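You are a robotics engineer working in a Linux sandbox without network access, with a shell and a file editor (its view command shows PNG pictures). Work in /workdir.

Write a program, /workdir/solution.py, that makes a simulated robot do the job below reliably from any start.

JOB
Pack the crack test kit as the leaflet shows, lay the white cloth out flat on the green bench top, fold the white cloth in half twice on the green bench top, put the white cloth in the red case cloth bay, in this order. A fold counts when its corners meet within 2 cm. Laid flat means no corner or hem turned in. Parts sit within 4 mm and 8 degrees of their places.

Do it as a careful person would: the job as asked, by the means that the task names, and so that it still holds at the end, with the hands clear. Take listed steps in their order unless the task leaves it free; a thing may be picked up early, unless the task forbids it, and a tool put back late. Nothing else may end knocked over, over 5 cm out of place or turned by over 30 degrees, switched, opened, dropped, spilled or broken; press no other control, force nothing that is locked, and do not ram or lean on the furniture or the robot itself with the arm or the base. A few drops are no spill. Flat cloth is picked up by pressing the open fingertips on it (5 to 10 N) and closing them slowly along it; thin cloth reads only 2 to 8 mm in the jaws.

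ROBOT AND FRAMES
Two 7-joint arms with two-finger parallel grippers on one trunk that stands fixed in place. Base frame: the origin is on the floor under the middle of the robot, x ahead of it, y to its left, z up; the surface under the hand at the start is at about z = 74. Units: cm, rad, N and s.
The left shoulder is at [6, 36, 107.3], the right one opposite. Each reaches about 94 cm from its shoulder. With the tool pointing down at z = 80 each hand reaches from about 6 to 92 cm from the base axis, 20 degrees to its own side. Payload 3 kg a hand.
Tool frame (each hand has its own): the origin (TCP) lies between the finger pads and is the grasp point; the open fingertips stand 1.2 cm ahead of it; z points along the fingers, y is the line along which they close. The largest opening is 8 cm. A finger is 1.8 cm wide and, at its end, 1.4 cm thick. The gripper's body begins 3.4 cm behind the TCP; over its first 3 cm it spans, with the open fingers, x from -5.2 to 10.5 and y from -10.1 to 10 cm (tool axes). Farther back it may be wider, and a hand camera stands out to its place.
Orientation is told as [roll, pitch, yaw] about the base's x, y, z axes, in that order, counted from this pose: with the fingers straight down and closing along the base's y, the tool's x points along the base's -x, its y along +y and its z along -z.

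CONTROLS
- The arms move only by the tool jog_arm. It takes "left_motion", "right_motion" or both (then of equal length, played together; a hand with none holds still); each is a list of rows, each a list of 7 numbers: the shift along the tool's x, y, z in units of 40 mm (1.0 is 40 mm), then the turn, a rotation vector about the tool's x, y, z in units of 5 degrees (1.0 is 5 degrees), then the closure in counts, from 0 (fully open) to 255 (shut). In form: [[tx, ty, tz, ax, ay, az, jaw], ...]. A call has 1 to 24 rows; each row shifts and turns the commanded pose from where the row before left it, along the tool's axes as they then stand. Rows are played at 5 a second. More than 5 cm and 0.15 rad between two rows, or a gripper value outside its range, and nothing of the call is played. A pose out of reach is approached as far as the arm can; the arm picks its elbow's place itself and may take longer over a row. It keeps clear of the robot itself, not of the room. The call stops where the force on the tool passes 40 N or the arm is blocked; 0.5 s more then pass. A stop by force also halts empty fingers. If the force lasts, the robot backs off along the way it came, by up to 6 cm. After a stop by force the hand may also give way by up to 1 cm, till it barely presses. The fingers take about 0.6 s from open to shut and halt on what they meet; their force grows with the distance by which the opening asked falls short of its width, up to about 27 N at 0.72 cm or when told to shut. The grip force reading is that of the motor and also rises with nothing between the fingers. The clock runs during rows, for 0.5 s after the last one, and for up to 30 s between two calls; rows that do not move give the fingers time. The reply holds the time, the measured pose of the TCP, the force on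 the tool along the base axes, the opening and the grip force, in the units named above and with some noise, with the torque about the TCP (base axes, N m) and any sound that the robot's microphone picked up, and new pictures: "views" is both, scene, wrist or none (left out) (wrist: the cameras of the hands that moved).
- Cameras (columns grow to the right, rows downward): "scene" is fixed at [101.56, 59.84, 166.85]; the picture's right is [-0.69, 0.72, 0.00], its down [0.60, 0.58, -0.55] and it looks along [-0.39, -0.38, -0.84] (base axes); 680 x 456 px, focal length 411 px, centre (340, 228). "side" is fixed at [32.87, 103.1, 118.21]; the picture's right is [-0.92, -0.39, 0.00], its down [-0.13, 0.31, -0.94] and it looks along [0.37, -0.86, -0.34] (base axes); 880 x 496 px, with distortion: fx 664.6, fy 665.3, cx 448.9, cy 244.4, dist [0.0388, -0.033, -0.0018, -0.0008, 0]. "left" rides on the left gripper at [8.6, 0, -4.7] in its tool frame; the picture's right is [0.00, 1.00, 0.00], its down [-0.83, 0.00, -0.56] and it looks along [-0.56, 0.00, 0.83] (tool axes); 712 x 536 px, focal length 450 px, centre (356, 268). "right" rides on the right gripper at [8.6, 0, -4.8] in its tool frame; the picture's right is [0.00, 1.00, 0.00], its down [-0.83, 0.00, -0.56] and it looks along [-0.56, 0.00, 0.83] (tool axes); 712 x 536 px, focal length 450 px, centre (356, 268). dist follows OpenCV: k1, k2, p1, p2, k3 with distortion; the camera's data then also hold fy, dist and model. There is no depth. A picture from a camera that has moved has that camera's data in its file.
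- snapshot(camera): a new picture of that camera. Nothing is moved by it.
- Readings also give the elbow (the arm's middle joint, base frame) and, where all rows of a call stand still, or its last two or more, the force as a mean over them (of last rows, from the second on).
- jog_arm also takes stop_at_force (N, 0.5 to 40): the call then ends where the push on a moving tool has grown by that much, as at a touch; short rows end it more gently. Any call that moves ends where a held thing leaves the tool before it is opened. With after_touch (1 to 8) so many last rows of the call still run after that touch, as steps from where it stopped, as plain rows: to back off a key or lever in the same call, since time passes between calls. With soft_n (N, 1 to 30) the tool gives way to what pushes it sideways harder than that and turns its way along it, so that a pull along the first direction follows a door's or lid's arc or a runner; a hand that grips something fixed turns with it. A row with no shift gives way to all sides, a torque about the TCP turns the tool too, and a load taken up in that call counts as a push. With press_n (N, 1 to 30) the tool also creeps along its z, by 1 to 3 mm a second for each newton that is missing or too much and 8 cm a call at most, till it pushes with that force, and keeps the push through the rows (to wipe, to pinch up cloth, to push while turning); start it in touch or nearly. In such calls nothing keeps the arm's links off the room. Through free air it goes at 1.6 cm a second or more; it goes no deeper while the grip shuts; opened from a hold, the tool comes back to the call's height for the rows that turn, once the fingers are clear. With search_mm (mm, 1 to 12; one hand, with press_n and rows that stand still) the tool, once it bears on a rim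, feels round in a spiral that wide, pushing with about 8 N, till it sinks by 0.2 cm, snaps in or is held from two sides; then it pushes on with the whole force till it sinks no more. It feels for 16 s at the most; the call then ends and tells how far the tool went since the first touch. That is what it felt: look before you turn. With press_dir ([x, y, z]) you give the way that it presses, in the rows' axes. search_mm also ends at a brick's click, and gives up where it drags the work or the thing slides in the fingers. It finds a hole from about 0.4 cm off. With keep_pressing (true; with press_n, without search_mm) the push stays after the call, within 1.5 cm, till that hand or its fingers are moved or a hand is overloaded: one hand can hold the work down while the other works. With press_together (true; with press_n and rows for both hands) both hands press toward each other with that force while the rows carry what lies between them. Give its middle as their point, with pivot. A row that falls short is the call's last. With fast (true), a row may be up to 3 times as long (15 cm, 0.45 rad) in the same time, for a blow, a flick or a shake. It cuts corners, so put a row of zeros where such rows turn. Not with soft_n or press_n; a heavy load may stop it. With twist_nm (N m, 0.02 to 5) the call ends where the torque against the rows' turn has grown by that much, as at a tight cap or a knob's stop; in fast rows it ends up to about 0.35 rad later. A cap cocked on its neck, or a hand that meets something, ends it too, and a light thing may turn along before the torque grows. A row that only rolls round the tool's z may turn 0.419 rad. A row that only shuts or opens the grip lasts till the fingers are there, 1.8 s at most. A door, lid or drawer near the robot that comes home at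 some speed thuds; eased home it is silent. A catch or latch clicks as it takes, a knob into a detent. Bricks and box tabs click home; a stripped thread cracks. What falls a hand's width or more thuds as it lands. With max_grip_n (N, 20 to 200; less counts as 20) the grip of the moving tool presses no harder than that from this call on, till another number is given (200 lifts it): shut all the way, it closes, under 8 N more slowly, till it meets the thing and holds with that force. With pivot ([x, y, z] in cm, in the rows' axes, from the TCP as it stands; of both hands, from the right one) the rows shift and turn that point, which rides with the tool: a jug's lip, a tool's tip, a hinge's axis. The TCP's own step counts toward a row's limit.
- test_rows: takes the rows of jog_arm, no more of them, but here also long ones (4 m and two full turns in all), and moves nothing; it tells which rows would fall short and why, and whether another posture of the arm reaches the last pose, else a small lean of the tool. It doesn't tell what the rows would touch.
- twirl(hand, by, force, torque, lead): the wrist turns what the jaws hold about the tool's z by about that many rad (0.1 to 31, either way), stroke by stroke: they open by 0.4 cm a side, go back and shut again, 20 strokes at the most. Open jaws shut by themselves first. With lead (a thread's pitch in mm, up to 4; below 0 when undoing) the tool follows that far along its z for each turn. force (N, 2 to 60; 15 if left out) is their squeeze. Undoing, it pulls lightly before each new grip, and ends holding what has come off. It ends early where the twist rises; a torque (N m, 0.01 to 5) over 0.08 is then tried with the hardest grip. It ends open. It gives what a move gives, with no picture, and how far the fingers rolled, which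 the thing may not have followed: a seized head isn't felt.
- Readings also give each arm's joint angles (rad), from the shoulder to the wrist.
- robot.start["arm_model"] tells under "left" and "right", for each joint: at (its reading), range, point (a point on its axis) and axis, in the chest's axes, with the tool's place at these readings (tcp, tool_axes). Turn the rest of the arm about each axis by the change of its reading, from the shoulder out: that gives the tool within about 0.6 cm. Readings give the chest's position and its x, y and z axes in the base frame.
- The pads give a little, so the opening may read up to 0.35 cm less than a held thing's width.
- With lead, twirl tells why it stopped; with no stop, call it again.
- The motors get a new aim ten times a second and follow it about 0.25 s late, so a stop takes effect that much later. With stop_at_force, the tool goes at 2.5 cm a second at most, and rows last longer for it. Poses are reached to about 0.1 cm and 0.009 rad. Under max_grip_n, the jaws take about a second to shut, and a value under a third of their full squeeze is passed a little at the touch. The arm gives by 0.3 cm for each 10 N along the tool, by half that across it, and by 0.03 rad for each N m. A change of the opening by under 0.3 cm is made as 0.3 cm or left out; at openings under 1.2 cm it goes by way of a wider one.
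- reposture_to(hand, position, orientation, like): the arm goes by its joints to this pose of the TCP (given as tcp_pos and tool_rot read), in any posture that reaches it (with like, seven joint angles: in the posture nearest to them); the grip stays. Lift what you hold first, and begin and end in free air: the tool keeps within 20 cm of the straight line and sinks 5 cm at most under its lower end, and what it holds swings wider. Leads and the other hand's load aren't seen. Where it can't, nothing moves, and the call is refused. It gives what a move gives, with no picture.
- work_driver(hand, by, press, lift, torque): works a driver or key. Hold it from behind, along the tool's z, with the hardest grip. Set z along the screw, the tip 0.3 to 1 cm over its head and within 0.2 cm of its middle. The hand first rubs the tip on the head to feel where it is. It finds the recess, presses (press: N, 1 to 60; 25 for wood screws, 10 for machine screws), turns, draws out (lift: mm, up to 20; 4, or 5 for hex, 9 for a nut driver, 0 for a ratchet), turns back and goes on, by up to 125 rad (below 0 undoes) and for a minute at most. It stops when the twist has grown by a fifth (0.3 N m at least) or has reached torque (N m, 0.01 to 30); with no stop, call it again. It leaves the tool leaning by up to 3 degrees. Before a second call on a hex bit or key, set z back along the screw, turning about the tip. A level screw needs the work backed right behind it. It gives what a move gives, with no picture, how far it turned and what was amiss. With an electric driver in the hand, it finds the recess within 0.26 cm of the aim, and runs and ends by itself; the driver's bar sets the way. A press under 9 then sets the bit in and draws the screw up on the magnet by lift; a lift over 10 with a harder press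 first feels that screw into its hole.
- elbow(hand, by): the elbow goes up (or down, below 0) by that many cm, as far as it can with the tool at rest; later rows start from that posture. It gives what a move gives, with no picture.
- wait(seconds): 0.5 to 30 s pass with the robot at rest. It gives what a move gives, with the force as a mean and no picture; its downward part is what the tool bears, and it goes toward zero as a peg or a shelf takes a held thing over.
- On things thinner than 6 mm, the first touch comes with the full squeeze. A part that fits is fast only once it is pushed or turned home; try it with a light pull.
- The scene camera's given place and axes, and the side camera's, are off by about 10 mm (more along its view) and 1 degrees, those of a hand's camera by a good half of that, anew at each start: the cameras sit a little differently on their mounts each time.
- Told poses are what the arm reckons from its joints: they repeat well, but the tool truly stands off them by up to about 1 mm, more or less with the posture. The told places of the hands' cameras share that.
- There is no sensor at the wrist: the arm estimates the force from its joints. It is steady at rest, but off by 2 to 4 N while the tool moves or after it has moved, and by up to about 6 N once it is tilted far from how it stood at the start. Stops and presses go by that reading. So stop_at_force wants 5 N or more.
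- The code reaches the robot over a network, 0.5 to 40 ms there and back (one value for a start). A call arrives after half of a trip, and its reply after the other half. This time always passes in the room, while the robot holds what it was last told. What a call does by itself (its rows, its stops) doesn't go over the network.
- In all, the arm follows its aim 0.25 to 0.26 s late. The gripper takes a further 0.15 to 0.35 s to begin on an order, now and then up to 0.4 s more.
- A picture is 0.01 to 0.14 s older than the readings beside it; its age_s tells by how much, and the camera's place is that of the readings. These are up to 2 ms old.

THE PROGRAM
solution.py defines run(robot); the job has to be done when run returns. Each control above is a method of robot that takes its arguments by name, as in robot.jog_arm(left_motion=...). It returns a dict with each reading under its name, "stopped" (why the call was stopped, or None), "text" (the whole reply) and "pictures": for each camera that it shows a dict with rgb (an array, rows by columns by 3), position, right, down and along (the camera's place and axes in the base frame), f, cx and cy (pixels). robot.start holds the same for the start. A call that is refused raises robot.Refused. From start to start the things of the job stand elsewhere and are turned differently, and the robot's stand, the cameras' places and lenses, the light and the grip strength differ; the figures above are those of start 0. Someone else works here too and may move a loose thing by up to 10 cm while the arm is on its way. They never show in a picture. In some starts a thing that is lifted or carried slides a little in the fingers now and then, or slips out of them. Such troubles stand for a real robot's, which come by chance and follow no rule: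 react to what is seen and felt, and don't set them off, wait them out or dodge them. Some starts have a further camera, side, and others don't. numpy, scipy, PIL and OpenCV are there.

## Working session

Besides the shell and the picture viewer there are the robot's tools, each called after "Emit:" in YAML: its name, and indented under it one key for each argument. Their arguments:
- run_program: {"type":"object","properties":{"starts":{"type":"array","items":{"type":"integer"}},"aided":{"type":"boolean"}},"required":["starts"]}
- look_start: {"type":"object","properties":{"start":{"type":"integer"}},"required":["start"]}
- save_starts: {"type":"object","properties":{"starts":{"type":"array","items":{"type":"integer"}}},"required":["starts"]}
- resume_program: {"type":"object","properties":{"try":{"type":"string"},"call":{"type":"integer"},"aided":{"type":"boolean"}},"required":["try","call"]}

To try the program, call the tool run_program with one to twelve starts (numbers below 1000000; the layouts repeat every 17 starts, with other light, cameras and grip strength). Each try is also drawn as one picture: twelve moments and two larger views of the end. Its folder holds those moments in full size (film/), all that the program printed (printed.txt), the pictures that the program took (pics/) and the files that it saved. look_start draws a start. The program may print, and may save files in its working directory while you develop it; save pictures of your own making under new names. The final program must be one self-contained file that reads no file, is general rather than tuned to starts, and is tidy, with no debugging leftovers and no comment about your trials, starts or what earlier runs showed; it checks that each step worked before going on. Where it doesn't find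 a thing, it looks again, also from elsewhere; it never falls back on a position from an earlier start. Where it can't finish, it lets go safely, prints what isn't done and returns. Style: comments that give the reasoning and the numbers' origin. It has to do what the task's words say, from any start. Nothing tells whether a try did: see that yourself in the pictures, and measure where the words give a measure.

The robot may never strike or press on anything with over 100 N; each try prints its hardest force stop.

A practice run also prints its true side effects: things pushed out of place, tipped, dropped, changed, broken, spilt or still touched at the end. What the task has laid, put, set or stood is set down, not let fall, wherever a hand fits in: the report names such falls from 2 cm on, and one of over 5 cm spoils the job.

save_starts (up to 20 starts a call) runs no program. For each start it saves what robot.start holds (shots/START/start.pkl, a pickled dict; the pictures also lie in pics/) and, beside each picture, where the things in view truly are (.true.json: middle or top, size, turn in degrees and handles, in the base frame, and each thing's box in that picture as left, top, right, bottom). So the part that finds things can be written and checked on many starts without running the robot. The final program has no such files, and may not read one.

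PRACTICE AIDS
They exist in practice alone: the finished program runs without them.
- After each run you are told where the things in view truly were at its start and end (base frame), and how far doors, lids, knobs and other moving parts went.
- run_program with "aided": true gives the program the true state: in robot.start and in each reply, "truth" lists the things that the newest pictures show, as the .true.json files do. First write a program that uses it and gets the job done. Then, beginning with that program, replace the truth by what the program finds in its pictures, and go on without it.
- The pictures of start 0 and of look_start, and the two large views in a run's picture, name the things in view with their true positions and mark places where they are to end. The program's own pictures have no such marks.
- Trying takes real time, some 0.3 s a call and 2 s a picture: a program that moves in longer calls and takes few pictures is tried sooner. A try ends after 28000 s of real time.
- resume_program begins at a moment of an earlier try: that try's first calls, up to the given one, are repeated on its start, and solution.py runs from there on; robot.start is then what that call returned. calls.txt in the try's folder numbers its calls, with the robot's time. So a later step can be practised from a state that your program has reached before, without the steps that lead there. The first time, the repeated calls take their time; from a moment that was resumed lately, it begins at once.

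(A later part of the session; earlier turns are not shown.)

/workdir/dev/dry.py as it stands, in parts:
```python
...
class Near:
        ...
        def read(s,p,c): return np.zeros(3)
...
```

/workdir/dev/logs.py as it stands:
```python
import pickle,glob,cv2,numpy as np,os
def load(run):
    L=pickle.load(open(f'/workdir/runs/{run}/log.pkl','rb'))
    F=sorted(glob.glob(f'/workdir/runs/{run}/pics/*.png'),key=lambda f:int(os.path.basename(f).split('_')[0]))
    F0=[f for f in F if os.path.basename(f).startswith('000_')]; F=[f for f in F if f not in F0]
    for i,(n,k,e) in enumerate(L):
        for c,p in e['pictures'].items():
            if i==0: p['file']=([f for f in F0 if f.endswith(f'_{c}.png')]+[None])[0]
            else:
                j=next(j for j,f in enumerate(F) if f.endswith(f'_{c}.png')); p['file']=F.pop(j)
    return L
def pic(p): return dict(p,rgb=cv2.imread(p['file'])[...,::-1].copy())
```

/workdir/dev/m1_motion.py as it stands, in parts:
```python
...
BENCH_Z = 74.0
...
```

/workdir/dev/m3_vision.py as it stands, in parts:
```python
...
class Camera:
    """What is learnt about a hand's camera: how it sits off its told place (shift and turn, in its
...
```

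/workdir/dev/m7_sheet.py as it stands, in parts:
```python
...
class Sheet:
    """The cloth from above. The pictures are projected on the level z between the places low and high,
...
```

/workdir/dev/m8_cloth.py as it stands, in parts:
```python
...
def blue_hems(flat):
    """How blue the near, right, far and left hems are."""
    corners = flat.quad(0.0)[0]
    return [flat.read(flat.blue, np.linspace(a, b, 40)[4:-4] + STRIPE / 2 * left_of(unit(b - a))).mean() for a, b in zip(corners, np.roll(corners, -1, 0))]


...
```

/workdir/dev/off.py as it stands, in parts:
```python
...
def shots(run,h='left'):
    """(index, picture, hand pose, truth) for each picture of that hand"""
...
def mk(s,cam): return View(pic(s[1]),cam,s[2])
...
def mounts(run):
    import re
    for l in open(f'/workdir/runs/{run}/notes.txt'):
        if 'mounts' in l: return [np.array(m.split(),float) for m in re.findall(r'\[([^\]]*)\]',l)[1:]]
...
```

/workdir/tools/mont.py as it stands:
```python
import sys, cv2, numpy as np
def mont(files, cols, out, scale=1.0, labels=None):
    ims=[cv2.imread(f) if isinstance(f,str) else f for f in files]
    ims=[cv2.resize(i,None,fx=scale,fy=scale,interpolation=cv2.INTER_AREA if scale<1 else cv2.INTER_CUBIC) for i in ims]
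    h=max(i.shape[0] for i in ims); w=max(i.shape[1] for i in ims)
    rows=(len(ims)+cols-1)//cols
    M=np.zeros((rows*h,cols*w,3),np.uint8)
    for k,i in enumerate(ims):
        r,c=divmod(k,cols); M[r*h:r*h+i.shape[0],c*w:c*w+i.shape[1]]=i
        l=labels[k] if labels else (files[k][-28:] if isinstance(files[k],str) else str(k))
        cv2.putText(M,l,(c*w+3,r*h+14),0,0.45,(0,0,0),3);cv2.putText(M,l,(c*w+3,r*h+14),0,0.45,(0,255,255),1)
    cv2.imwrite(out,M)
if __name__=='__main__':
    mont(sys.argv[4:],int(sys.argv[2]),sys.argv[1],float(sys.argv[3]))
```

```bash
cd /workdir; cat > /tmp/k6.py <<'E'
__name__='x'
exec(open('/workdir/dev/off.py').read())
import re
for run in ['064_start143','064_start144','064_start146','064_start148','063_start133','061_start110']:
    i=int([re.match(r'\[(\d+)',l)[1] for l in open(f'/workdir/runs/{run}/notes.txt') if 'CLOTH strip' in l][0])
    s=[x for x in shots(run,'right') if x[0]<=i][-1]; cam=Camera(); cam.mount=mounts(run)[1]
    c=np.array(s[3]['white cloth']['centre'][:2])
    sh=Sheet([mk(s,cam)],c-(14,25),c+(16,25),BENCH_Z+.3); print(run,np.round(blue_hems(sh),2))
E
python3 /tmp/k6.py
```

```text
064_start143 [-0.02 -0.11 -0.12  0.08]
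064_start144 [ 0.01 -0.11 -0.11  0.08]
064_start146 [ 0.03 -0.1  -0.12  0.08]
064_start148 [-0.02 -0.12 -0.12  0.08]
063_start133 [-0.07 -0.12 -0.13  0.1 ]
061_start110 [-0.08 -0.11 -0.12  0.11]
```

Emit:
run_program:
  starts: [155,156,157,158,159,160,161,162,163,164,165,166]
  aided: true

```text
start 155: the program ran to its end; ended at 644 s after 309 calls; force stops 0; side effects: none; picture: runs/067_start155/film.png
truly, at the start (base frame, cm): blue cleaner can middle [62.7, -0.9, 81.5], turned 39.0 degrees; red dye can middle [53.6, 5.8, 81.5], turned -50.0 degrees; white developer can middle [44.2, 0.7, 81.5], turned -156.0 degrees; inspection torch middle [71.4, 9.2, 79.6], turned 99.0 degrees; stand magnifier middle [55.2, -7.4, 76.3], turned -77.0 degrees; brass block brush middle [42.8, -10.8, 76.0], turned -20.0 degrees; white cloth middle [60.1, -25.0, 74.6], its own corners [[48.9, -22.8, 74.2], [40.4, -38.3, 74.1], [73.2, -30.1, 74.1], [80.2, -10.2, 74.1]], 54% lying open; green bench top top [65.5, 0.0, 74.0], turned -90.0 degrees; red case cloth bay top [50.9, 33.8, 74.4], turned -90.0 degrees; red case middle [55.5, 30.0, 76.4], turned -90.0 degrees; test kit leaflet middle [86.1, 32.7, 87.3], turned -89.0 degrees
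truly, at the end (base frame, cm): blue cleaner can middle [67.6, 40.5, 81.9], turned 40.0 degrees; red dye can middle [67.5, 31.0, 81.9], turned -73.0 degrees; white developer can middle [67.5, 21.4, 81.9], turned -164.0 degrees; inspection torch middle [68.5, -0.4, 75.4], turned -60.0 degrees; stand magnifier middle [55.2, -7.4, 76.3], turned -77.0 degrees; brass block brush middle [42.8, -10.8, 76.0], turned -20.0 degrees; white cloth middle [60.1, -25.0, 74.6], its own corners [[48.9, -22.8, 74.2], [40.4, -38.3, 74.1], [73.2, -30.1, 74.1], [80.2, -10.2, 74.1]], 54% lying open; green bench top top [65.5, 0.0, 74.0], turned -90.0 degrees; red case cloth bay top [50.9, 33.8, 74.4], turned -90.0 degrees
in(9.2, 2.3) ridge2.2 17N RuntimeError: cap

start 156: the program ran to its end; ended at 475 s after 251 calls; force stops 0; side effects: none; picture: runs/067_start156/film.png
truly, at the start (base frame, cm): blue cleaner can middle [37.2, -11.1, 81.5], turned 73.0 degrees; red dye can middle [57.2, -3.4, 81.5], turned 30.0 degrees; white developer can middle [56.6, -12.1, 81.5], turned -7.0 degrees; inspection torch middle [71.7, -6.1, 79.6], turned 84.0 degrees; stand magnifier middle [49.1, -3.9, 76.3], turned -22.0 degrees; brass block brush middle [43.0, -17.3, 76.0], turned -88.0 degrees; white cloth middle [51.9, -35.9, 74.6], its own corners [[40.6, -33.9, 74.2], [32.3, -49.5, 74.1], [64.8, -41.0, 74.1], [71.9, -21.0, 74.1]], 54% lying open; green bench top top [60.5, -10.0, 74.0], turned -90.0 degrees; red case cloth bay top [45.9, 23.8, 74.4], turned -90.0 degrees; red case middle [50.5, 20.0, 76.4], turned -90.0 degrees; test kit leaflet middle [79.0, 28.4, 87.3], turned -90.0 degrees
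truly, at the end (base frame, cm): blue cleaner can middle [62.5, 30.4, 81.9], turned 73.0 degrees; red dye can middle [62.5, 20.9, 81.9], turned 29.0 degrees; white developer can middle [62.5, 11.4, 81.9], turned -7.0 degrees; inspection torch middle [54.6, 8.6, 80.0], turned 95.0 degrees; stand magnifier middle [48.6, 8.7, 76.7], turned -10.0 degrees; brass block brush middle [39.7, 8.6, 76.4], turned -90.0 degrees; white cloth middle [45.4, 24.3, 74.8], its own corners [[55.2, 15.6, 74.5], [52.9, 13.7, 74.5], [52.2, 13.8, 74.7], [53.9, 15.3, 74.5]], 27% lying open; green bench top top [60.5, -10.0, 74.0], turned -90.0 degrees; red case cloth bay top [45.9, 23.8, 74.4], turned -90.0 degrees
in(9.2, 4.6) ridge2.2 11N packed 209 S flat 0.99 strip 0.8/0.2 square 2.5 bay 3.5 t475

start 157: the program ran to its end; ended at 492 s after 270 calls; force stops 0; side effects: none; picture: runs/067_start157/film.png
truly, at the start (base frame, cm): blue cleaner can middle [42.8, -0.1, 81.5], turned 172.0 degrees; red dye can middle [51.5, 7.1, 81.5], turned 2.0 degrees; white developer can middle [62.9, 5.4, 81.5], turned 22.0 degrees; inspection torch middle [75.2, 5.0, 79.6], turned -5.0 degrees; stand magnifier middle [64.2, -1.6, 76.3], turned -1.0 degrees; brass block brush middle [52.8, -4.5, 76.0], turned -30.0 degrees; white cloth middle [62.6, -30.4, 74.6], its own corners [[51.7, -26.7, 74.2], [41.2, -40.9, 74.1], [74.6, -37.3, 74.1], [84.5, -18.4, 74.1]], 54% lying open; green bench top top [65.5, 0.0, 74.0], turned -90.0 degrees; red case cloth bay top [50.9, 33.8, 74.4], turned -90.0 degrees; red case middle [55.5, 30.0, 76.4], turned -90.0 degrees; test kit leaflet middle [86.5, 30.5, 87.3], turned -93.0 degrees
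truly, at the end (base frame, cm): blue cleaner can middle [67.5, 40.4, 81.9], turned 172.0 degrees; red dye can middle [67.6, 30.9, 81.9], turned 1.0 degrees; white developer can middle [67.4, 21.4, 81.9], turned 19.0 degrees; inspection torch middle [59.6, 18.6, 80.0], turned -6.0 degrees; stand magnifier middle [53.5, 18.5, 76.7], turned -8.0 degrees; brass block brush middle [44.5, 18.6, 76.5], turned -90.0 degrees; white cloth middle [50.7, 34.3, 74.8], its own corners [[59.8, 25.3, 74.7], [58.6, 24.8, 74.5], [57.7, 24.0, 74.7], [58.7, 24.9, 74.6]], 27% lying open; green bench top top [65.5, 0.0, 74.0], turned -90.0 degrees; red case cloth bay top [50.9, 33.8, 74.4], turned -90.0 degrees
in(7.4, 2.3) ridge2.2 17N packed 236 S flat 0.99 strip 0.7/0.2 square 2.5 bay 2.5 t492

start 158: the program ran to its end; ended at 478 s after 252 calls; force stops 0; side effects: none; picture: runs/067_start158/film.png
truly, at the start (base frame, cm): blue cleaner can middle [61.9, 8.2, 81.5], turned 164.0 degrees; red dye can middle [66.8, -1.0, 81.5], turned 25.0 degrees; white developer can middle [44.6, 1.7, 81.5], turned 43.0 degrees; inspection torch middle [54.7, 10.8, 79.6], turned -81.0 degrees; stand magnifier middle [38.5, 15.0, 76.3], turned -17.0 degrees; brass block brush middle [46.7, 11.2, 76.0], turned 71.0 degrees; white cloth middle [59.8, -27.9, 74.6], its own corners [[48.9, -24.7, 74.2], [38.7, -38.7, 74.1], [72.0, -34.5, 74.1], [81.5, -15.5, 74.1]], 53% lying open; green bench top top [65.5, 5.0, 74.0], turned -90.0 degrees; red case cloth bay top [50.9, 38.8, 74.4], turned -90.0 degrees; red case middle [55.5, 35.0, 76.4], turned -90.0 degrees; test kit leaflet middle [85.0, 34.4, 87.3], turned -89.0 degrees
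truly, at the end (base frame, cm): blue cleaner can middle [67.5, 45.5, 81.9], turned 164.0 degrees; red dye can middle [67.6, 36.0, 81.9], turned 25.0 degrees; white developer can middle [67.5, 26.4, 81.9], turned 39.0 degrees; inspection torch middle [59.8, 23.7, 80.0], turned -81.0 degrees; stand magnifier middle [53.5, 23.5, 76.7], turned -86.0 degrees; brass block brush middle [44.7, 23.6, 76.4], turned 89.0 degrees; white cloth middle [50.1, 39.0, 74.9], its own corners [[58.8, 30.6, 74.6], [58.1, 29.0, 74.5], [57.2, 28.0, 74.6], [56.2, 28.8, 74.8]], 27% lying open; green bench top top [65.5, 5.0, 74.0], turned -90.0 degrees; red case cloth bay top [50.9, 38.9, 74.4], turned -90.0 degrees
in(9.2, 2.3) ridge2.2 11N packed 212 S flat 0.99 strip 0.5/0.9 square 2.3 bay 3.2 t477

start 159: the program ran to its end; ended at 496 s after 259 calls; force stops 0; side effects: none; picture: runs/067_start159/film.png
truly, at the start (base frame, cm): blue cleaner can middle [54.0, 9.9, 81.5], turned -49.0 degrees; red dye can middle [42.7, 7.0, 81.5], turned -95.0 degrees; white developer can middle [77.5, 7.0, 81.5], turned 131.0 degrees; inspection torch middle [63.5, 9.3, 79.6], turned -114.0 degrees; stand magnifier middle [58.0, 0.5, 76.3], turned 123.0 degrees; brass block brush middle [49.6, -3.9, 76.0], turned -47.0 degrees; white cloth middle [62.0, -27.8, 74.6], its own corners [[50.6, -28.3, 74.2], [45.9, -45.3, 74.1], [75.9, -29.8, 74.1], [78.2, -8.7, 74.1]], 54% lying open; green bench top top [70.5, 5.0, 74.0], turned -90.0 degrees; red case cloth bay top [55.9, 38.8, 74.4], turned -90.0 degrees; red case middle [60.5, 35.0, 76.4], turned -90.0 degrees; test kit leaflet middle [91.6, 41.2, 87.3], turned -92.0 degrees
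truly, at the end (base frame, cm): blue cleaner can middle [72.6, 45.5, 81.9], turned -26.0 degrees; red dye can middle [72.6, 35.9, 81.9], turned -95.0 degrees; white developer can middle [72.6, 26.5, 81.9], turned 131.0 degrees; inspection torch middle [64.7, 23.7, 80.0], turned -115.0 degrees; stand magnifier middle [58.6, 23.6, 76.7], turned 111.0 degrees; brass block brush middle [49.6, 23.7, 76.4], turned -90.0 degrees; white cloth middle [55.4, 40.4, 74.9], its own corners [[65.4, 32.6, 74.5], [63.6, 30.9, 74.5], [62.3, 29.2, 75.1], [64.1, 32.2, 74.6]], 28% lying open; green bench top top [70.5, 5.0, 74.0], turned -90.0 degrees; red case cloth bay top [55.9, 38.8, 74.4], turned -90.0 degrees
in(9.2, 4.6) ridge2.2 17N packed 207 S flat 0.98 strip 0.8/0.1 square 3.6 bay 4.6 t495

start 160: the program ran to its end; ended at 505 s after 256 calls; force stops 0; side effects: none; picture: runs/067_start160/film.png
truly, at the start (base frame, cm): blue cleaner can middle [54.9, -1.2, 81.5], turned 86.0 degrees; red dye can middle [69.6, -4.2, 81.5], turned 13.0 degrees; white developer can middle [69.9, 4.8, 81.5], turned 13.0 degrees; inspection torch middle [62.4, 0.1, 79.6], turned -160.0 degrees; stand magnifier middle [77.1, -6.0, 76.3], turned -165.0 degrees; brass block brush middle [45.8, 2.7, 76.0], turned -33.0 degrees; white cloth middle [61.4, -36.5, 74.6], its own corners [[50.0, -37.2, 74.2], [45.7, -54.3, 74.1], [75.2, -38.2, 74.1], [77.2, -17.1, 74.1]], 54% lying open; green bench top top [65.5, -5.0, 74.0], turned -90.0 degrees; red case cloth bay top [50.9, 28.8, 74.4], turned -90.0 degrees; red case middle [55.5, 25.0, 76.4], turned -90.0 degrees; test kit leaflet middle [83.9, 32.5, 87.3], turned -91.0 degrees
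truly, at the end (base frame, cm): blue cleaner can middle [67.5, 35.5, 81.9], turned 87.0 degrees; red dye can middle [67.5, 26.1, 81.9], turned 13.0 degrees; white developer can middle [67.6, 16.4, 81.9], turned 16.0 degrees; inspection torch middle [59.8, 13.6, 80.0], turned -148.0 degrees; stand magnifier middle [53.5, 13.7, 76.7], turned -176.0 degrees; brass block brush middle [44.6, 13.6, 76.4], turned -90.0 degrees; white cloth middle [51.1, 29.4, 74.8], its own corners [[60.1, 21.0, 74.7], [60.1, 20.4, 74.5], [59.1, 19.1, 74.9], [58.9, 20.5, 74.8]], 27% lying open; green bench top top [65.5, -5.0, 74.0], turned -90.0 degrees; red case cloth bay top [50.9, 28.8, 74.4], turned -90.0 degrees
in(7.4, 2.3) ridge2.2 11N packed 236 S flat 0.99 strip 0.3/1.3 square 2.4 bay 2.1 t504

start 161: the program ran to its end; ended at 536 s after 285 calls; force stops 0; side effects: none; picture: runs/067_start161/film.png
truly, at the start (base frame, cm): blue cleaner can middle [53.9, 13.1, 81.5], turned 120.0 degrees; red dye can middle [63.8, 7.8, 81.5], turned -47.0 degrees; white developer can middle [62.3, -0.2, 81.5], turned -178.0 degrees; inspection torch middle [72.0, 5.9, 79.6], turned -177.0 degrees; stand magnifier middle [77.5, -2.4, 76.3], turned 78.0 degrees; brass block brush middle [50.5, 0.2, 76.0], turned 30.0 degrees; white cloth middle [65.1, -22.1, 74.6], its own corners [[53.8, -20.7, 74.2], [46.1, -36.3, 74.1], [78.3, -26.7, 74.1], [84.5, -6.4, 74.1]], 53% lying open; green bench top top [75.5, 5.0, 74.0], turned -90.0 degrees; red case cloth bay top [60.9, 38.8, 74.4], turned -90.0 degrees; red case middle [65.5, 35.0, 76.4], turned -90.0 degrees; test kit leaflet middle [96.7, 30.7, 87.3], turned -91.0 degrees
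truly, at the end (base frame, cm): blue cleaner can middle [77.6, 45.5, 81.9], turned 121.0 degrees; red dye can middle [77.5, 35.9, 81.9], turned -48.0 degrees; white developer can middle [77.5, 26.5, 81.9], turned -178.0 degrees; inspection torch middle [69.7, 23.8, 80.0], turned -177.0 degrees; stand magnifier middle [63.5, 23.6, 76.7], turned 89.0 degrees; brass block brush middle [54.5, 23.6, 76.5], turned 90.0 degrees; white cloth middle [60.6, 39.2, 74.9], its own corners [[70.6, 31.5, 74.5], [68.5, 30.0, 74.5], [67.9, 29.4, 74.8], [68.6, 29.4, 75.3]], 27% lying open; green bench top top [75.5, 5.0, 74.0], turned -90.0 degrees; red case cloth bay top [60.9, 38.9, 74.4], turned -90.0 degrees
in(9.2, 2.3) ridge1.5 17N packed 213 S flat 1.0 strip 0.7/0.6 square 2.2 bay 3.4 t536

start 162: the program ran to its end; ended at 570 s after 316 calls; force stops 0; side effects: none; picture: runs/067_start162/film.png
truly, at the start (base frame, cm): blue cleaner can middle [61.4, 10.8, 81.5], turned 91.0 degrees; red dye can middle [79.9, 11.9, 81.5], turned 121.0 degrees; white developer can middle [71.2, 11.0, 81.5], turned 120.0 degrees; inspection torch middle [88.5, 1.8, 79.6], turned -67.0 degrees; stand magnifier middle [67.5, 3.4, 76.3], turned 27.0 degrees; brass block brush middle [48.7, 9.9, 76.0], turned -102.0 degrees; white cloth middle [62.0, -27.2, 74.6], its own corners [[50.7, -25.7, 74.2], [43.2, -41.7, 74.1], [75.2, -31.6, 74.1], [81.2, -11.2, 74.1]], 54% lying open; green bench top top [70.5, 5.0, 74.0], turned -90.0 degrees; red case cloth bay top [55.9, 38.8, 74.4], turned -90.0 degrees; red case middle [60.5, 35.0, 76.4], turned -90.0 degrees
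truly, at the end (base frame, cm): blue cleaner can middle [72.8, 45.9, 81.9], turned 89.0 degrees; red dye can middle [72.6, 36.3, 81.9], turned 97.0 degrees; white developer can middle [72.4, 26.8, 81.9], turned 119.0 degrees; inspection torch middle [64.5, 24.2, 80.0], turned -80.0 degrees; stand magnifier middle [58.3, 24.4, 76.7], turned 26.0 degrees; brass block brush middle [49.4, 24.5, 76.5], turned -91.0 degrees; white cloth middle [54.6, 39.4, 74.8], its own corners [[62.7, 30.0, 74.5], [60.2, 28.2, 76.0], [60.7, 28.4, 76.0], [59.6, 28.7, 75.7]], 27% lying open; green bench top top [70.5, 5.0, 74.0], turned -90.0 degrees; red case cloth bay top [56.0, 39.6, 74.4], turned -91.0 degrees
in(9.2, 4.6) ridge1.5 11N packed 303 S flat 0.99 strip 0.8/0.2 square 2.6 bay 3.4 t570

start 163: the program ran to its end; ended at 482 s after 259 calls; force stops 0; side effects: none; picture: runs/067_start163/film.png
truly, at the start (base frame, cm): blue cleaner can middle [46.1, -1.8, 81.5], turned 44.0 degrees; red dye can middle [36.8, -11.2, 81.5], turned -18.0 degrees; white developer can middle [59.7, 1.7, 81.5], turned 50.0 degrees; inspection torch middle [45.9, 5.9, 79.6], turned 58.0 degrees; stand magnifier middle [54.5, -10.5, 76.3], turned 14.0 degrees; brass block brush middle [35.8, 2.9, 76.0], turned 47.0 degrees; white cloth middle [57.4, -35.6, 74.6], its own corners [[47.4, -29.9, 74.2], [34.4, -41.8, 74.1], [68.0, -44.5, 74.1], [81.2, -28.0, 74.1]], 54% lying open; green bench top top [60.5, -5.0, 74.0], turned -90.0 degrees; red case cloth bay top [45.9, 28.8, 74.4], turned -90.0 degrees; red case middle [50.5, 25.0, 76.4], turned -90.0 degrees; test kit leaflet middle [80.9, 36.3, 87.3], turned -90.0 degrees
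truly, at the end (base frame, cm): blue cleaner can middle [62.6, 35.6, 81.9], turned 21.0 degrees; red dye can middle [62.6, 25.9, 81.9], turned -18.0 degrees; white developer can middle [62.6, 16.5, 81.9], turned 50.0 degrees; inspection torch middle [54.8, 13.7, 80.0], turned 70.0 degrees; stand magnifier middle [48.4, 13.6, 76.7], turned 14.0 degrees; brass block brush middle [39.7, 13.7, 76.4], turned 90.0 degrees; white cloth middle [45.1, 29.0, 74.8], its own corners [[52.3, 19.5, 75.1], [53.3, 18.7, 74.5], [52.2, 17.6, 74.6], [51.1, 19.2, 74.8]], 28% lying open; green bench top top [60.5, -5.0, 74.0], turned -90.0 degrees; red case cloth bay top [45.9, 28.8, 74.4], turned -90.0 degrees
in(7.4, 2.3) ridge1.5 17N packed 217 S flat 1.0 strip 0.4/0.4 square 3.7 bay 2.3 t481

start 164: the program ran to its end; ended at 651 s after 328 calls; force stops 0; side effects: kit cloth is still touched; picture: runs/067_start164/film.png
truly, at the start (base frame, cm): blue cleaner can middle [53.0, -1.3, 81.5], turned 112.0 degrees; red dye can middle [74.9, -15.7, 81.5], turned 174.0 degrees; white developer can middle [67.5, -6.1, 81.5], turned 19.0 degrees; inspection torch middle [44.6, -13.0, 79.6], turned 113.0 degrees; stand magnifier middle [54.1, -12.1, 76.3], turned 167.0 degrees; brass block brush middle [75.2, -3.6, 76.0], turned 17.0 degrees; white cloth middle [65.3, -37.2, 74.6], its own corners [[54.1, -34.5, 74.2], [44.9, -49.4, 74.2], [77.9, -43.1, 74.1], [86.2, -23.5, 74.1]], 54% lying open; green bench top top [70.5, -10.0, 74.0], turned -90.0 degrees; red case cloth bay top [55.9, 23.8, 74.4], turned -90.0 degrees; red case middle [60.5, 20.0, 76.4], turned -90.0 degrees; test kit leaflet middle [91.0, 25.3, 87.3], turned -92.0 degrees
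truly, at the end (base frame, cm): blue cleaner can middle [72.6, 30.6, 81.9], turned 112.0 degrees; red dye can middle [72.4, 21.1, 81.9], turned -141.0 degrees; white developer can middle [72.6, 11.5, 81.9], turned 19.0 degrees; inspection torch middle [64.8, 8.7, 80.0], turned 147.0 degrees; stand magnifier middle [58.4, 8.6, 76.7], turned 169.0 degrees; brass block brush middle [49.7, 8.6, 76.4], turned -90.0 degrees; white cloth middle [53.3, -18.2, 74.5], its own corners [[62.2, -26.9, 74.3], [60.8, -28.0, 74.1], [59.3, -29.3, 74.6], [60.7, -27.9, 74.5]], 25% lying open; green bench top top [70.5, -10.0, 74.0], turned -90.0 degrees; red case cloth bay top [55.9, 23.8, 74.4], turned -90.0 degrees; red case middle [60.5, 20.0, 76.4], turned -90.0 degrees
in(9.2, 2.3) ridge2.9 11N packed 273 S flat 1.0 strip 0.9/0.4 square 3.4 RuntimeError: cap

start 165: the program ran to its end; ended at 577 s after 316 calls; force stops 0; side effects: none; picture: runs/067_start165/film.png
truly, at the start (base frame, cm): blue cleaner can middle [54.0, -1.4, 81.5], turned -66.0 degrees; red dye can middle [54.6, 13.9, 81.5], turned -123.0 degrees; white developer can middle [75.8, 12.4, 81.5], turned -15.0 degrees; inspection torch middle [85.8, 9.1, 79.6], turned 121.0 degrees; stand magnifier middle [64.3, 3.7, 76.3], turned -21.0 degrees; brass block brush middle [55.1, 5.8, 76.0], turned 104.0 degrees; white cloth middle [61.6, -25.0, 74.6], its own corners [[50.8, -21.2, 74.2], [40.0, -35.1, 74.1], [73.5, -32.0, 74.1], [83.8, -13.5, 74.1]], 54% lying open; green bench top top [70.5, 5.0, 74.0], turned -90.0 degrees; red case cloth bay top [55.9, 38.8, 74.4], turned -90.0 degrees; red case middle [60.5, 35.0, 76.4], turned -90.0 degrees
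truly, at the end (base frame, cm): blue cleaner can middle [72.6, 45.6, 81.9], turned -62.0 degrees; red dye can middle [72.6, 35.9, 81.9], turned -123.0 degrees; white developer can middle [72.6, 26.5, 81.9], turned -8.0 degrees; inspection torch middle [64.8, 23.7, 80.0], turned 129.0 degrees; stand magnifier middle [58.5, 23.8, 76.7], turned -12.0 degrees; brass block brush middle [49.7, 23.6, 76.4], turned 90.0 degrees; white cloth middle [55.2, 39.1, 74.8], its own corners [[63.9, 30.0, 74.7], [62.6, 28.7, 74.5], [61.3, 27.6, 75.4], [62.9, 29.7, 74.8]], 28% lying open; green bench top top [70.5, 5.0, 74.0], turned -90.0 degrees; red case cloth bay top [55.9, 38.9, 74.4], turned -90.0 degrees
in(9.2, 4.6) ridge2.9 17N packed 296 S flat 1.0 strip 0.5/0.9 square 2.9 bay 3.5 t576

start 166: the program ran to its end; ended at 567 s after 317 calls; force stops 0; side effects: none; picture: runs/067_start166/film.png
truly, at the start (base frame, cm): blue cleaner can middle [36.2, -4.9, 81.5], turned -161.0 degrees; red dye can middle [50.0, -5.0, 81.5], turned 68.0 degrees; white developer can middle [77.5, -0.8, 81.5], turned -74.0 degrees; inspection torch middle [65.8, -2.4, 79.6], turned -8.0 degrees; stand magnifier middle [69.4, -14.0, 76.3], turned -15.0 degrees; brass block brush middle [49.4, -16.4, 76.0], turned 116.0 degrees; white cloth middle [50.4, -37.6, 74.6], its own corners [[39.1, -35.7, 74.2], [31.2, -51.5, 74.1], [63.5, -42.4, 74.1], [70.1, -22.2, 74.1]], 54% lying open; green bench top top [60.5, -10.0, 74.0], turned -90.0 degrees; red case cloth bay top [45.9, 23.8, 74.4], turned -90.0 degrees; red case middle [50.5, 20.0, 76.4], turned -90.0 degrees; test kit leaflet middle [79.3, 27.2, 87.3], turned -89.0 degrees
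truly, at the end (base frame, cm): blue cleaner can middle [62.5, 30.5, 81.9], turned -159.0 degrees; red dye can middle [62.6, 20.9, 81.9], turned 66.0 degrees; white developer can middle [62.5, 11.4, 81.9], turned -62.0 degrees; inspection torch middle [54.8, 8.6, 80.0], turned -7.0 degrees; stand magnifier middle [48.4, 8.6, 76.7], turned -15.0 degrees; brass block brush middle [39.4, 8.6, 76.5], turned 90.0 degrees; white cloth middle [45.0, 25.2, 75.0], its own corners [[54.3, 16.8, 74.5], [51.6, 14.3, 74.5], [50.2, 13.7, 74.9], [52.1, 15.2, 74.6]], 27% lying open; green bench top top [60.5, -10.0, 74.0], turned -90.0 degrees; red case cloth bay top [45.9, 23.8, 74.4], turned -90.0 degrees
in(7.4, 2.3) ridge2.9 11N packed 275 S flat 0.98 strip 0.4/0.8 square 3.8 bay 5.1 t567
```

```bash
cd /workdir; cat > /tmp/k7.py <<'E'
import re,glob,numpy as np,ast,sys
np.set_printoptions(precision=1,suppress=True,sign=' ',floatmode='fixed')
for d in sorted(glob.glob('/workdir/runs/%s_start*'%sys.argv[1])):
    L=open(d+'/notes.txt').read().split('\n'); S={}; W=''
    for l in L:
        m=re.match(r'\[(\d+) \d+s\] CLOTH ([a-z ]+?) [\d./]+ (\[\[.*\]\])',l)
        if m: S[m[2]]=np.array(ast.literal_eval(m[3])); S[m[2]+'#']=m[1]
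        if 'widths' in l: W=l.split('widths')[1]
        if 'aims' in l: aims=np.array([[float(v) for v in a.split()] for a in re.findall(r'\[([^\]]*)\]',l)[1:]])
    if 'square' not in S: continue
    print(d[-3:],open(d+'/printed.txt').read().strip()[:32],W,'calls',S['ridge#'] if 'ridge#' in S else '',S['pinched#'],S['square#'])
    b=S['before']; A,B,C,D=b[:,:2]; u=(B+C-A-D); u/=np.linalg.norm(u); v=np.array([-u[1],u[0]])
    # open-side hand: nearest to the hems
    k=np.argmin([abs((a[:2]-A)@v) for a in aims]); o=aims[k][:2]; inward=v*np.sign((aims[1-k][:2]-A)@v)
    for t in ('before','ridge','pinched'):
        if t in S: print('   %-8s len from aim A,D | B,C'%t,np.abs((S[t][[0,3,1,2],:2]-o)@u),' lateral',(S[t][[0,3,1,2],:2]-o)@inward)
    h=S['hanging']; print('   hanging  z',h[[0,3,1,2],2]-h[:,2].mean(),' lat',(h[[0,3,1,2],1]-h[:,1].mean())*np.sign(inward[1]))
    s=S['square']; print('   square   long',-(s[[0,3,1,2],0]-s[:,0].mean()),' lat',(s[[0,3,1,2],1]-s[:,1].mean())*np.sign(inward[1]),'max %.1f'%max(np.linalg.norm(p-q) for p in s[:,:2] for q in s[:,:2]))
E
python3 /tmp/k7.py 067
```

```text
156 in(9.2, 4.6) ridge2.2 11N packed  0.40 0.49 calls 206 213 222
   before   len from aim A,D | B,C [ 18.6  18.7  18.7  18.7]  lateral [-2.0 -1.2 -1.7 -1.5]
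   ridge    len from aim A,D | B,C [ 17.3  17.5  17.8  17.7]  lateral [-2.3 -1.5 -1.8 -1.6]
   pinched  len from aim A,D | B,C [ 13.4  13.6  13.7  13.9]  lateral [-2.4 -1.6 -1.7 -1.5]
   hanging  z [ 1.2  0.3 -0.5 -0.9]  lat [-1.4 -0.1  0.3  1.2]
   square   long [-0.5  0.0 -0.2  0.6]  lat [-1.1 -0.1  0.1  1.1] max 2.5
157 in(7.4, 2.3) ridge2.2 17N packed  0.44 0.72 calls 226 233 242
   before   len from aim A,D | B,C [ 18.7  18.1  18.8  19.0]  lateral [-1.7 -1.5 -1.7 -1.5]
   ridge    len from aim A,D | B,C [ 17.3  16.8  17.9  18.2]  lateral [-2.1 -1.9 -1.8 -1.5]
   pinched  len from aim A,D | B,C [ 13.9  13.4  14.2  14.8]  lateral [-1.8 -1.7 -1.2 -0.9]
   hanging  z [ 1.0  0.2 -0.0 -1.0]  lat [-1.2 -0.1  0.0  1.2]
   square   long [-0.4  0.1 -0.4  0.8]  lat [-1.0 -0.1  0.1  1.2] max 2.5
158 in(9.2, 2.3) ridge2.2 11N packed  0.35 0.42 calls 208 215 224
   before   len from aim A,D | B,C [ 18.3  18.0  18.9  19.3]  lateral [-1.7 -1.4 -1.9 -1.1]
   ridge    len from aim A,D | B,C [ 17.1  16.8  18.0  18.3]  lateral [-1.8 -1.3 -1.8 -1.0]
   pinched  len from aim A,D | B,C [ 13.2  13.9  14.2  15.3]  lateral [-1.8 -0.8 -1.2 -0.3]
   hanging  z [ 1.5 -0.9  0.5 -0.9]  lat [-1.5  1.1 -0.4  0.6]
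   square   long [-0.6  0.8 -0.9  0.5]  lat [-1.0  0.8 -0.4  0.5] max 2.3
159 in(9.2, 4.6) ridge2.2 17N packed  0.42 0.42 calls 202 209 218
   before   len from aim A,D | B,C [ 18.4  18.1  18.8  18.9]  lateral [-2.0 -1.3 -1.7 -1.6]
   ridge    len from aim A,D | B,C [ 17.2  17.0  17.8  17.9]  lateral [-2.1 -1.4 -1.7 -1.6]
   pinched  len from aim A,D | B,C [ 13.6  13.5  13.7  15.4]  lateral [-2.1 -1.4 -1.4 -0.6]
   hanging  z [ 1.2  0.7  0.0 -2.0]  lat [-1.3 -0.2 -0.1  1.7]
   square   long [-0.7 -0.1 -0.7  1.5]  lat [-1.3 -0.2 -0.1  1.5] max 3.6
160 in(7.4, 2.3) ridge2.2 11N packed  0.35 0.44 calls 212 219 228
   before   len from aim A,D | B,C [ 18.5  18.2  18.9  19.5]  lateral [-1.3 -1.2 -1.8 -0.7]
   ridge    len from aim A,D | B,C [ 17.2  16.9  17.8  18.5]  lateral [-1.6 -1.5 -1.9 -0.7]
   pinched  len from aim A,D | B,C [ 14.8  14.7  14.0  15.3]  lateral [-0.6 -0.3 -1.9 -0.5]
   hanging  z [ 0.4 -0.5  0.8 -0.7]  lat [-0.3  0.7 -0.9  0.4]
   square   long [ 0.0  0.8 -1.2  0.5]  lat [-0.7  0.6 -0.7  0.7] max 2.4
161 in(9.2, 2.3) ridge1.5 17N packed  0.68 0.46 calls 240 247 256
   before   len from aim A,D | B,C [ 18.4  17.9  18.9  19.3]  lateral [-2.1 -1.6 -2.0 -1.6]
   ridge    len from aim A,D | B,C [ 17.6  17.1  18.3  18.7]  lateral [-2.2 -1.7 -1.9 -1.5]
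   pinched  len from aim A,D | B,C [ 15.2  14.9  14.1  15.2]  lateral [-2.1 -1.4 -1.7 -0.9]
   hanging  z [ 0.3 -0.4  0.8 -0.7]  lat [-1.0  0.2 -0.1  0.8]
   square   long [ 0.0  0.4 -1.0  0.5]  lat [-1.2  0.1  0.2  0.9] max 2.2
162 in(9.2, 4.6) ridge1.5 11N packed  0.74 0.47 calls 272 279 288
   before   len from aim A,D | B,C [ 18.4  18.6  18.9  18.7]  lateral [-2.0 -1.2 -1.6 -1.6]
   ridge    len from aim A,D | B,C [ 17.4  17.7  18.3  18.1]  lateral [-2.3 -1.4 -1.6 -1.5]
   pinched  len from aim A,D | B,C [ 13.4  14.2  15.5  15.4]  lateral [-2.2 -1.1 -1.2 -1.0]
   hanging  z [ 1.6 -0.5 -0.4 -0.6]  lat [-1.3  1.3 -0.1  0.1]
   square   long [-1.0  0.6  0.1  0.1]  lat [-0.9  1.1  0.0 -0.2] max 2.6
163 in(7.4, 2.3) ridge1.5 17N packed  0.77 0.45 calls 213 220 230
   before   len from aim A,D | B,C [ 18.6  18.3  19.0  19.2]  lateral [-1.6 -1.4 -1.7 -1.3]
   ridge    len from aim A,D | B,C [ 17.7  17.4  18.3  18.5]  lateral [-1.8 -1.6 -1.7 -1.3]
   pinched  len from aim A,D | B,C [ 15.2  14.9  13.6  14.9]  lateral [-0.8 -0.7 -2.8 -2.2]
   hanging  z [ 0.4 -0.5  0.7 -0.7]  lat [ 0.4  1.5 -1.3 -0.4]
   square   long [ 0.3  0.7 -1.3  0.3]  lat [ 0.5  1.6 -1.5 -0.7] max 3.7
164 in(9.2, 2.3) ridge2.9 11N packed  0.42 0.45 calls 268 276 286
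   before   len from aim A,D | B,C [ 18.7  18.0  18.8  18.9]  lateral [-1.9 -1.5 -1.9 -1.5]
   ridge    len from aim A,D | B,C [ 17.0  16.6  17.6  17.7]  lateral [-2.3 -1.6 -1.7 -1.3]
   pinched  len from aim A,D | B,C [ 13.1  13.2  14.1  15.1]  lateral [-2.5 -1.7 -1.4 -0.7]
   hanging  z [ 1.0  1.2 -0.3 -1.8]  lat [-1.2  0.2 -0.2  1.3]
   square   long [-0.5 -0.3 -0.4  1.1]  lat [-1.5 -0.1  0.1  1.5] max 3.4
165 in(9.2, 4.6) ridge2.9 17N packed  0.33 0.79 calls 272 279 288
   before   len from aim A,D | B,C [ 18.4  18.3  18.9  19.1]  lateral [-1.8 -1.3 -2.0 -1.2]
   ridge    len from aim A,D | B,C [ 17.0  16.9  17.7  17.9]  lateral [-1.9 -1.4 -1.8 -1.0]
   pinched  len from aim A,D | B,C [ 13.7  13.7  14.3  15.0]  lateral [-1.8 -1.2 -1.6 -0.8]
   hanging  z [ 0.8  0.2  0.2 -1.3]  lat [-0.8  0.1 -0.3  1.1]
   square   long [-0.6 -0.2 -0.3  1.2]  lat [-1.1 -0.2  0.0  1.2] max 2.9
166 in(7.4, 2.3) ridge2.9 11N packed  0.62 0.44 calls 259 266 276
   before   len from aim A,D | B,C [ 18.6  18.4  18.9  18.9]  lateral [-1.4 -1.2 -1.8 -0.9]
   ridge    len from aim A,D | B,C [ 17.0  16.8  17.5  17.7]  lateral [-1.9 -1.7 -1.8 -0.9]
   pinched  len from aim A,D | B,C [ 13.4  13.7  14.0  14.5]  lateral [-2.0 -1.6 -1.9 -0.9]
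   hanging  z [ 1.2  0.3 -0.3 -1.3]  lat [-1.2 -0.3  0.0  1.4]
   square   long [-0.6  0.0 -0.4  0.9]  lat [-1.6 -0.8  0.5  1.9] max 3.8
```

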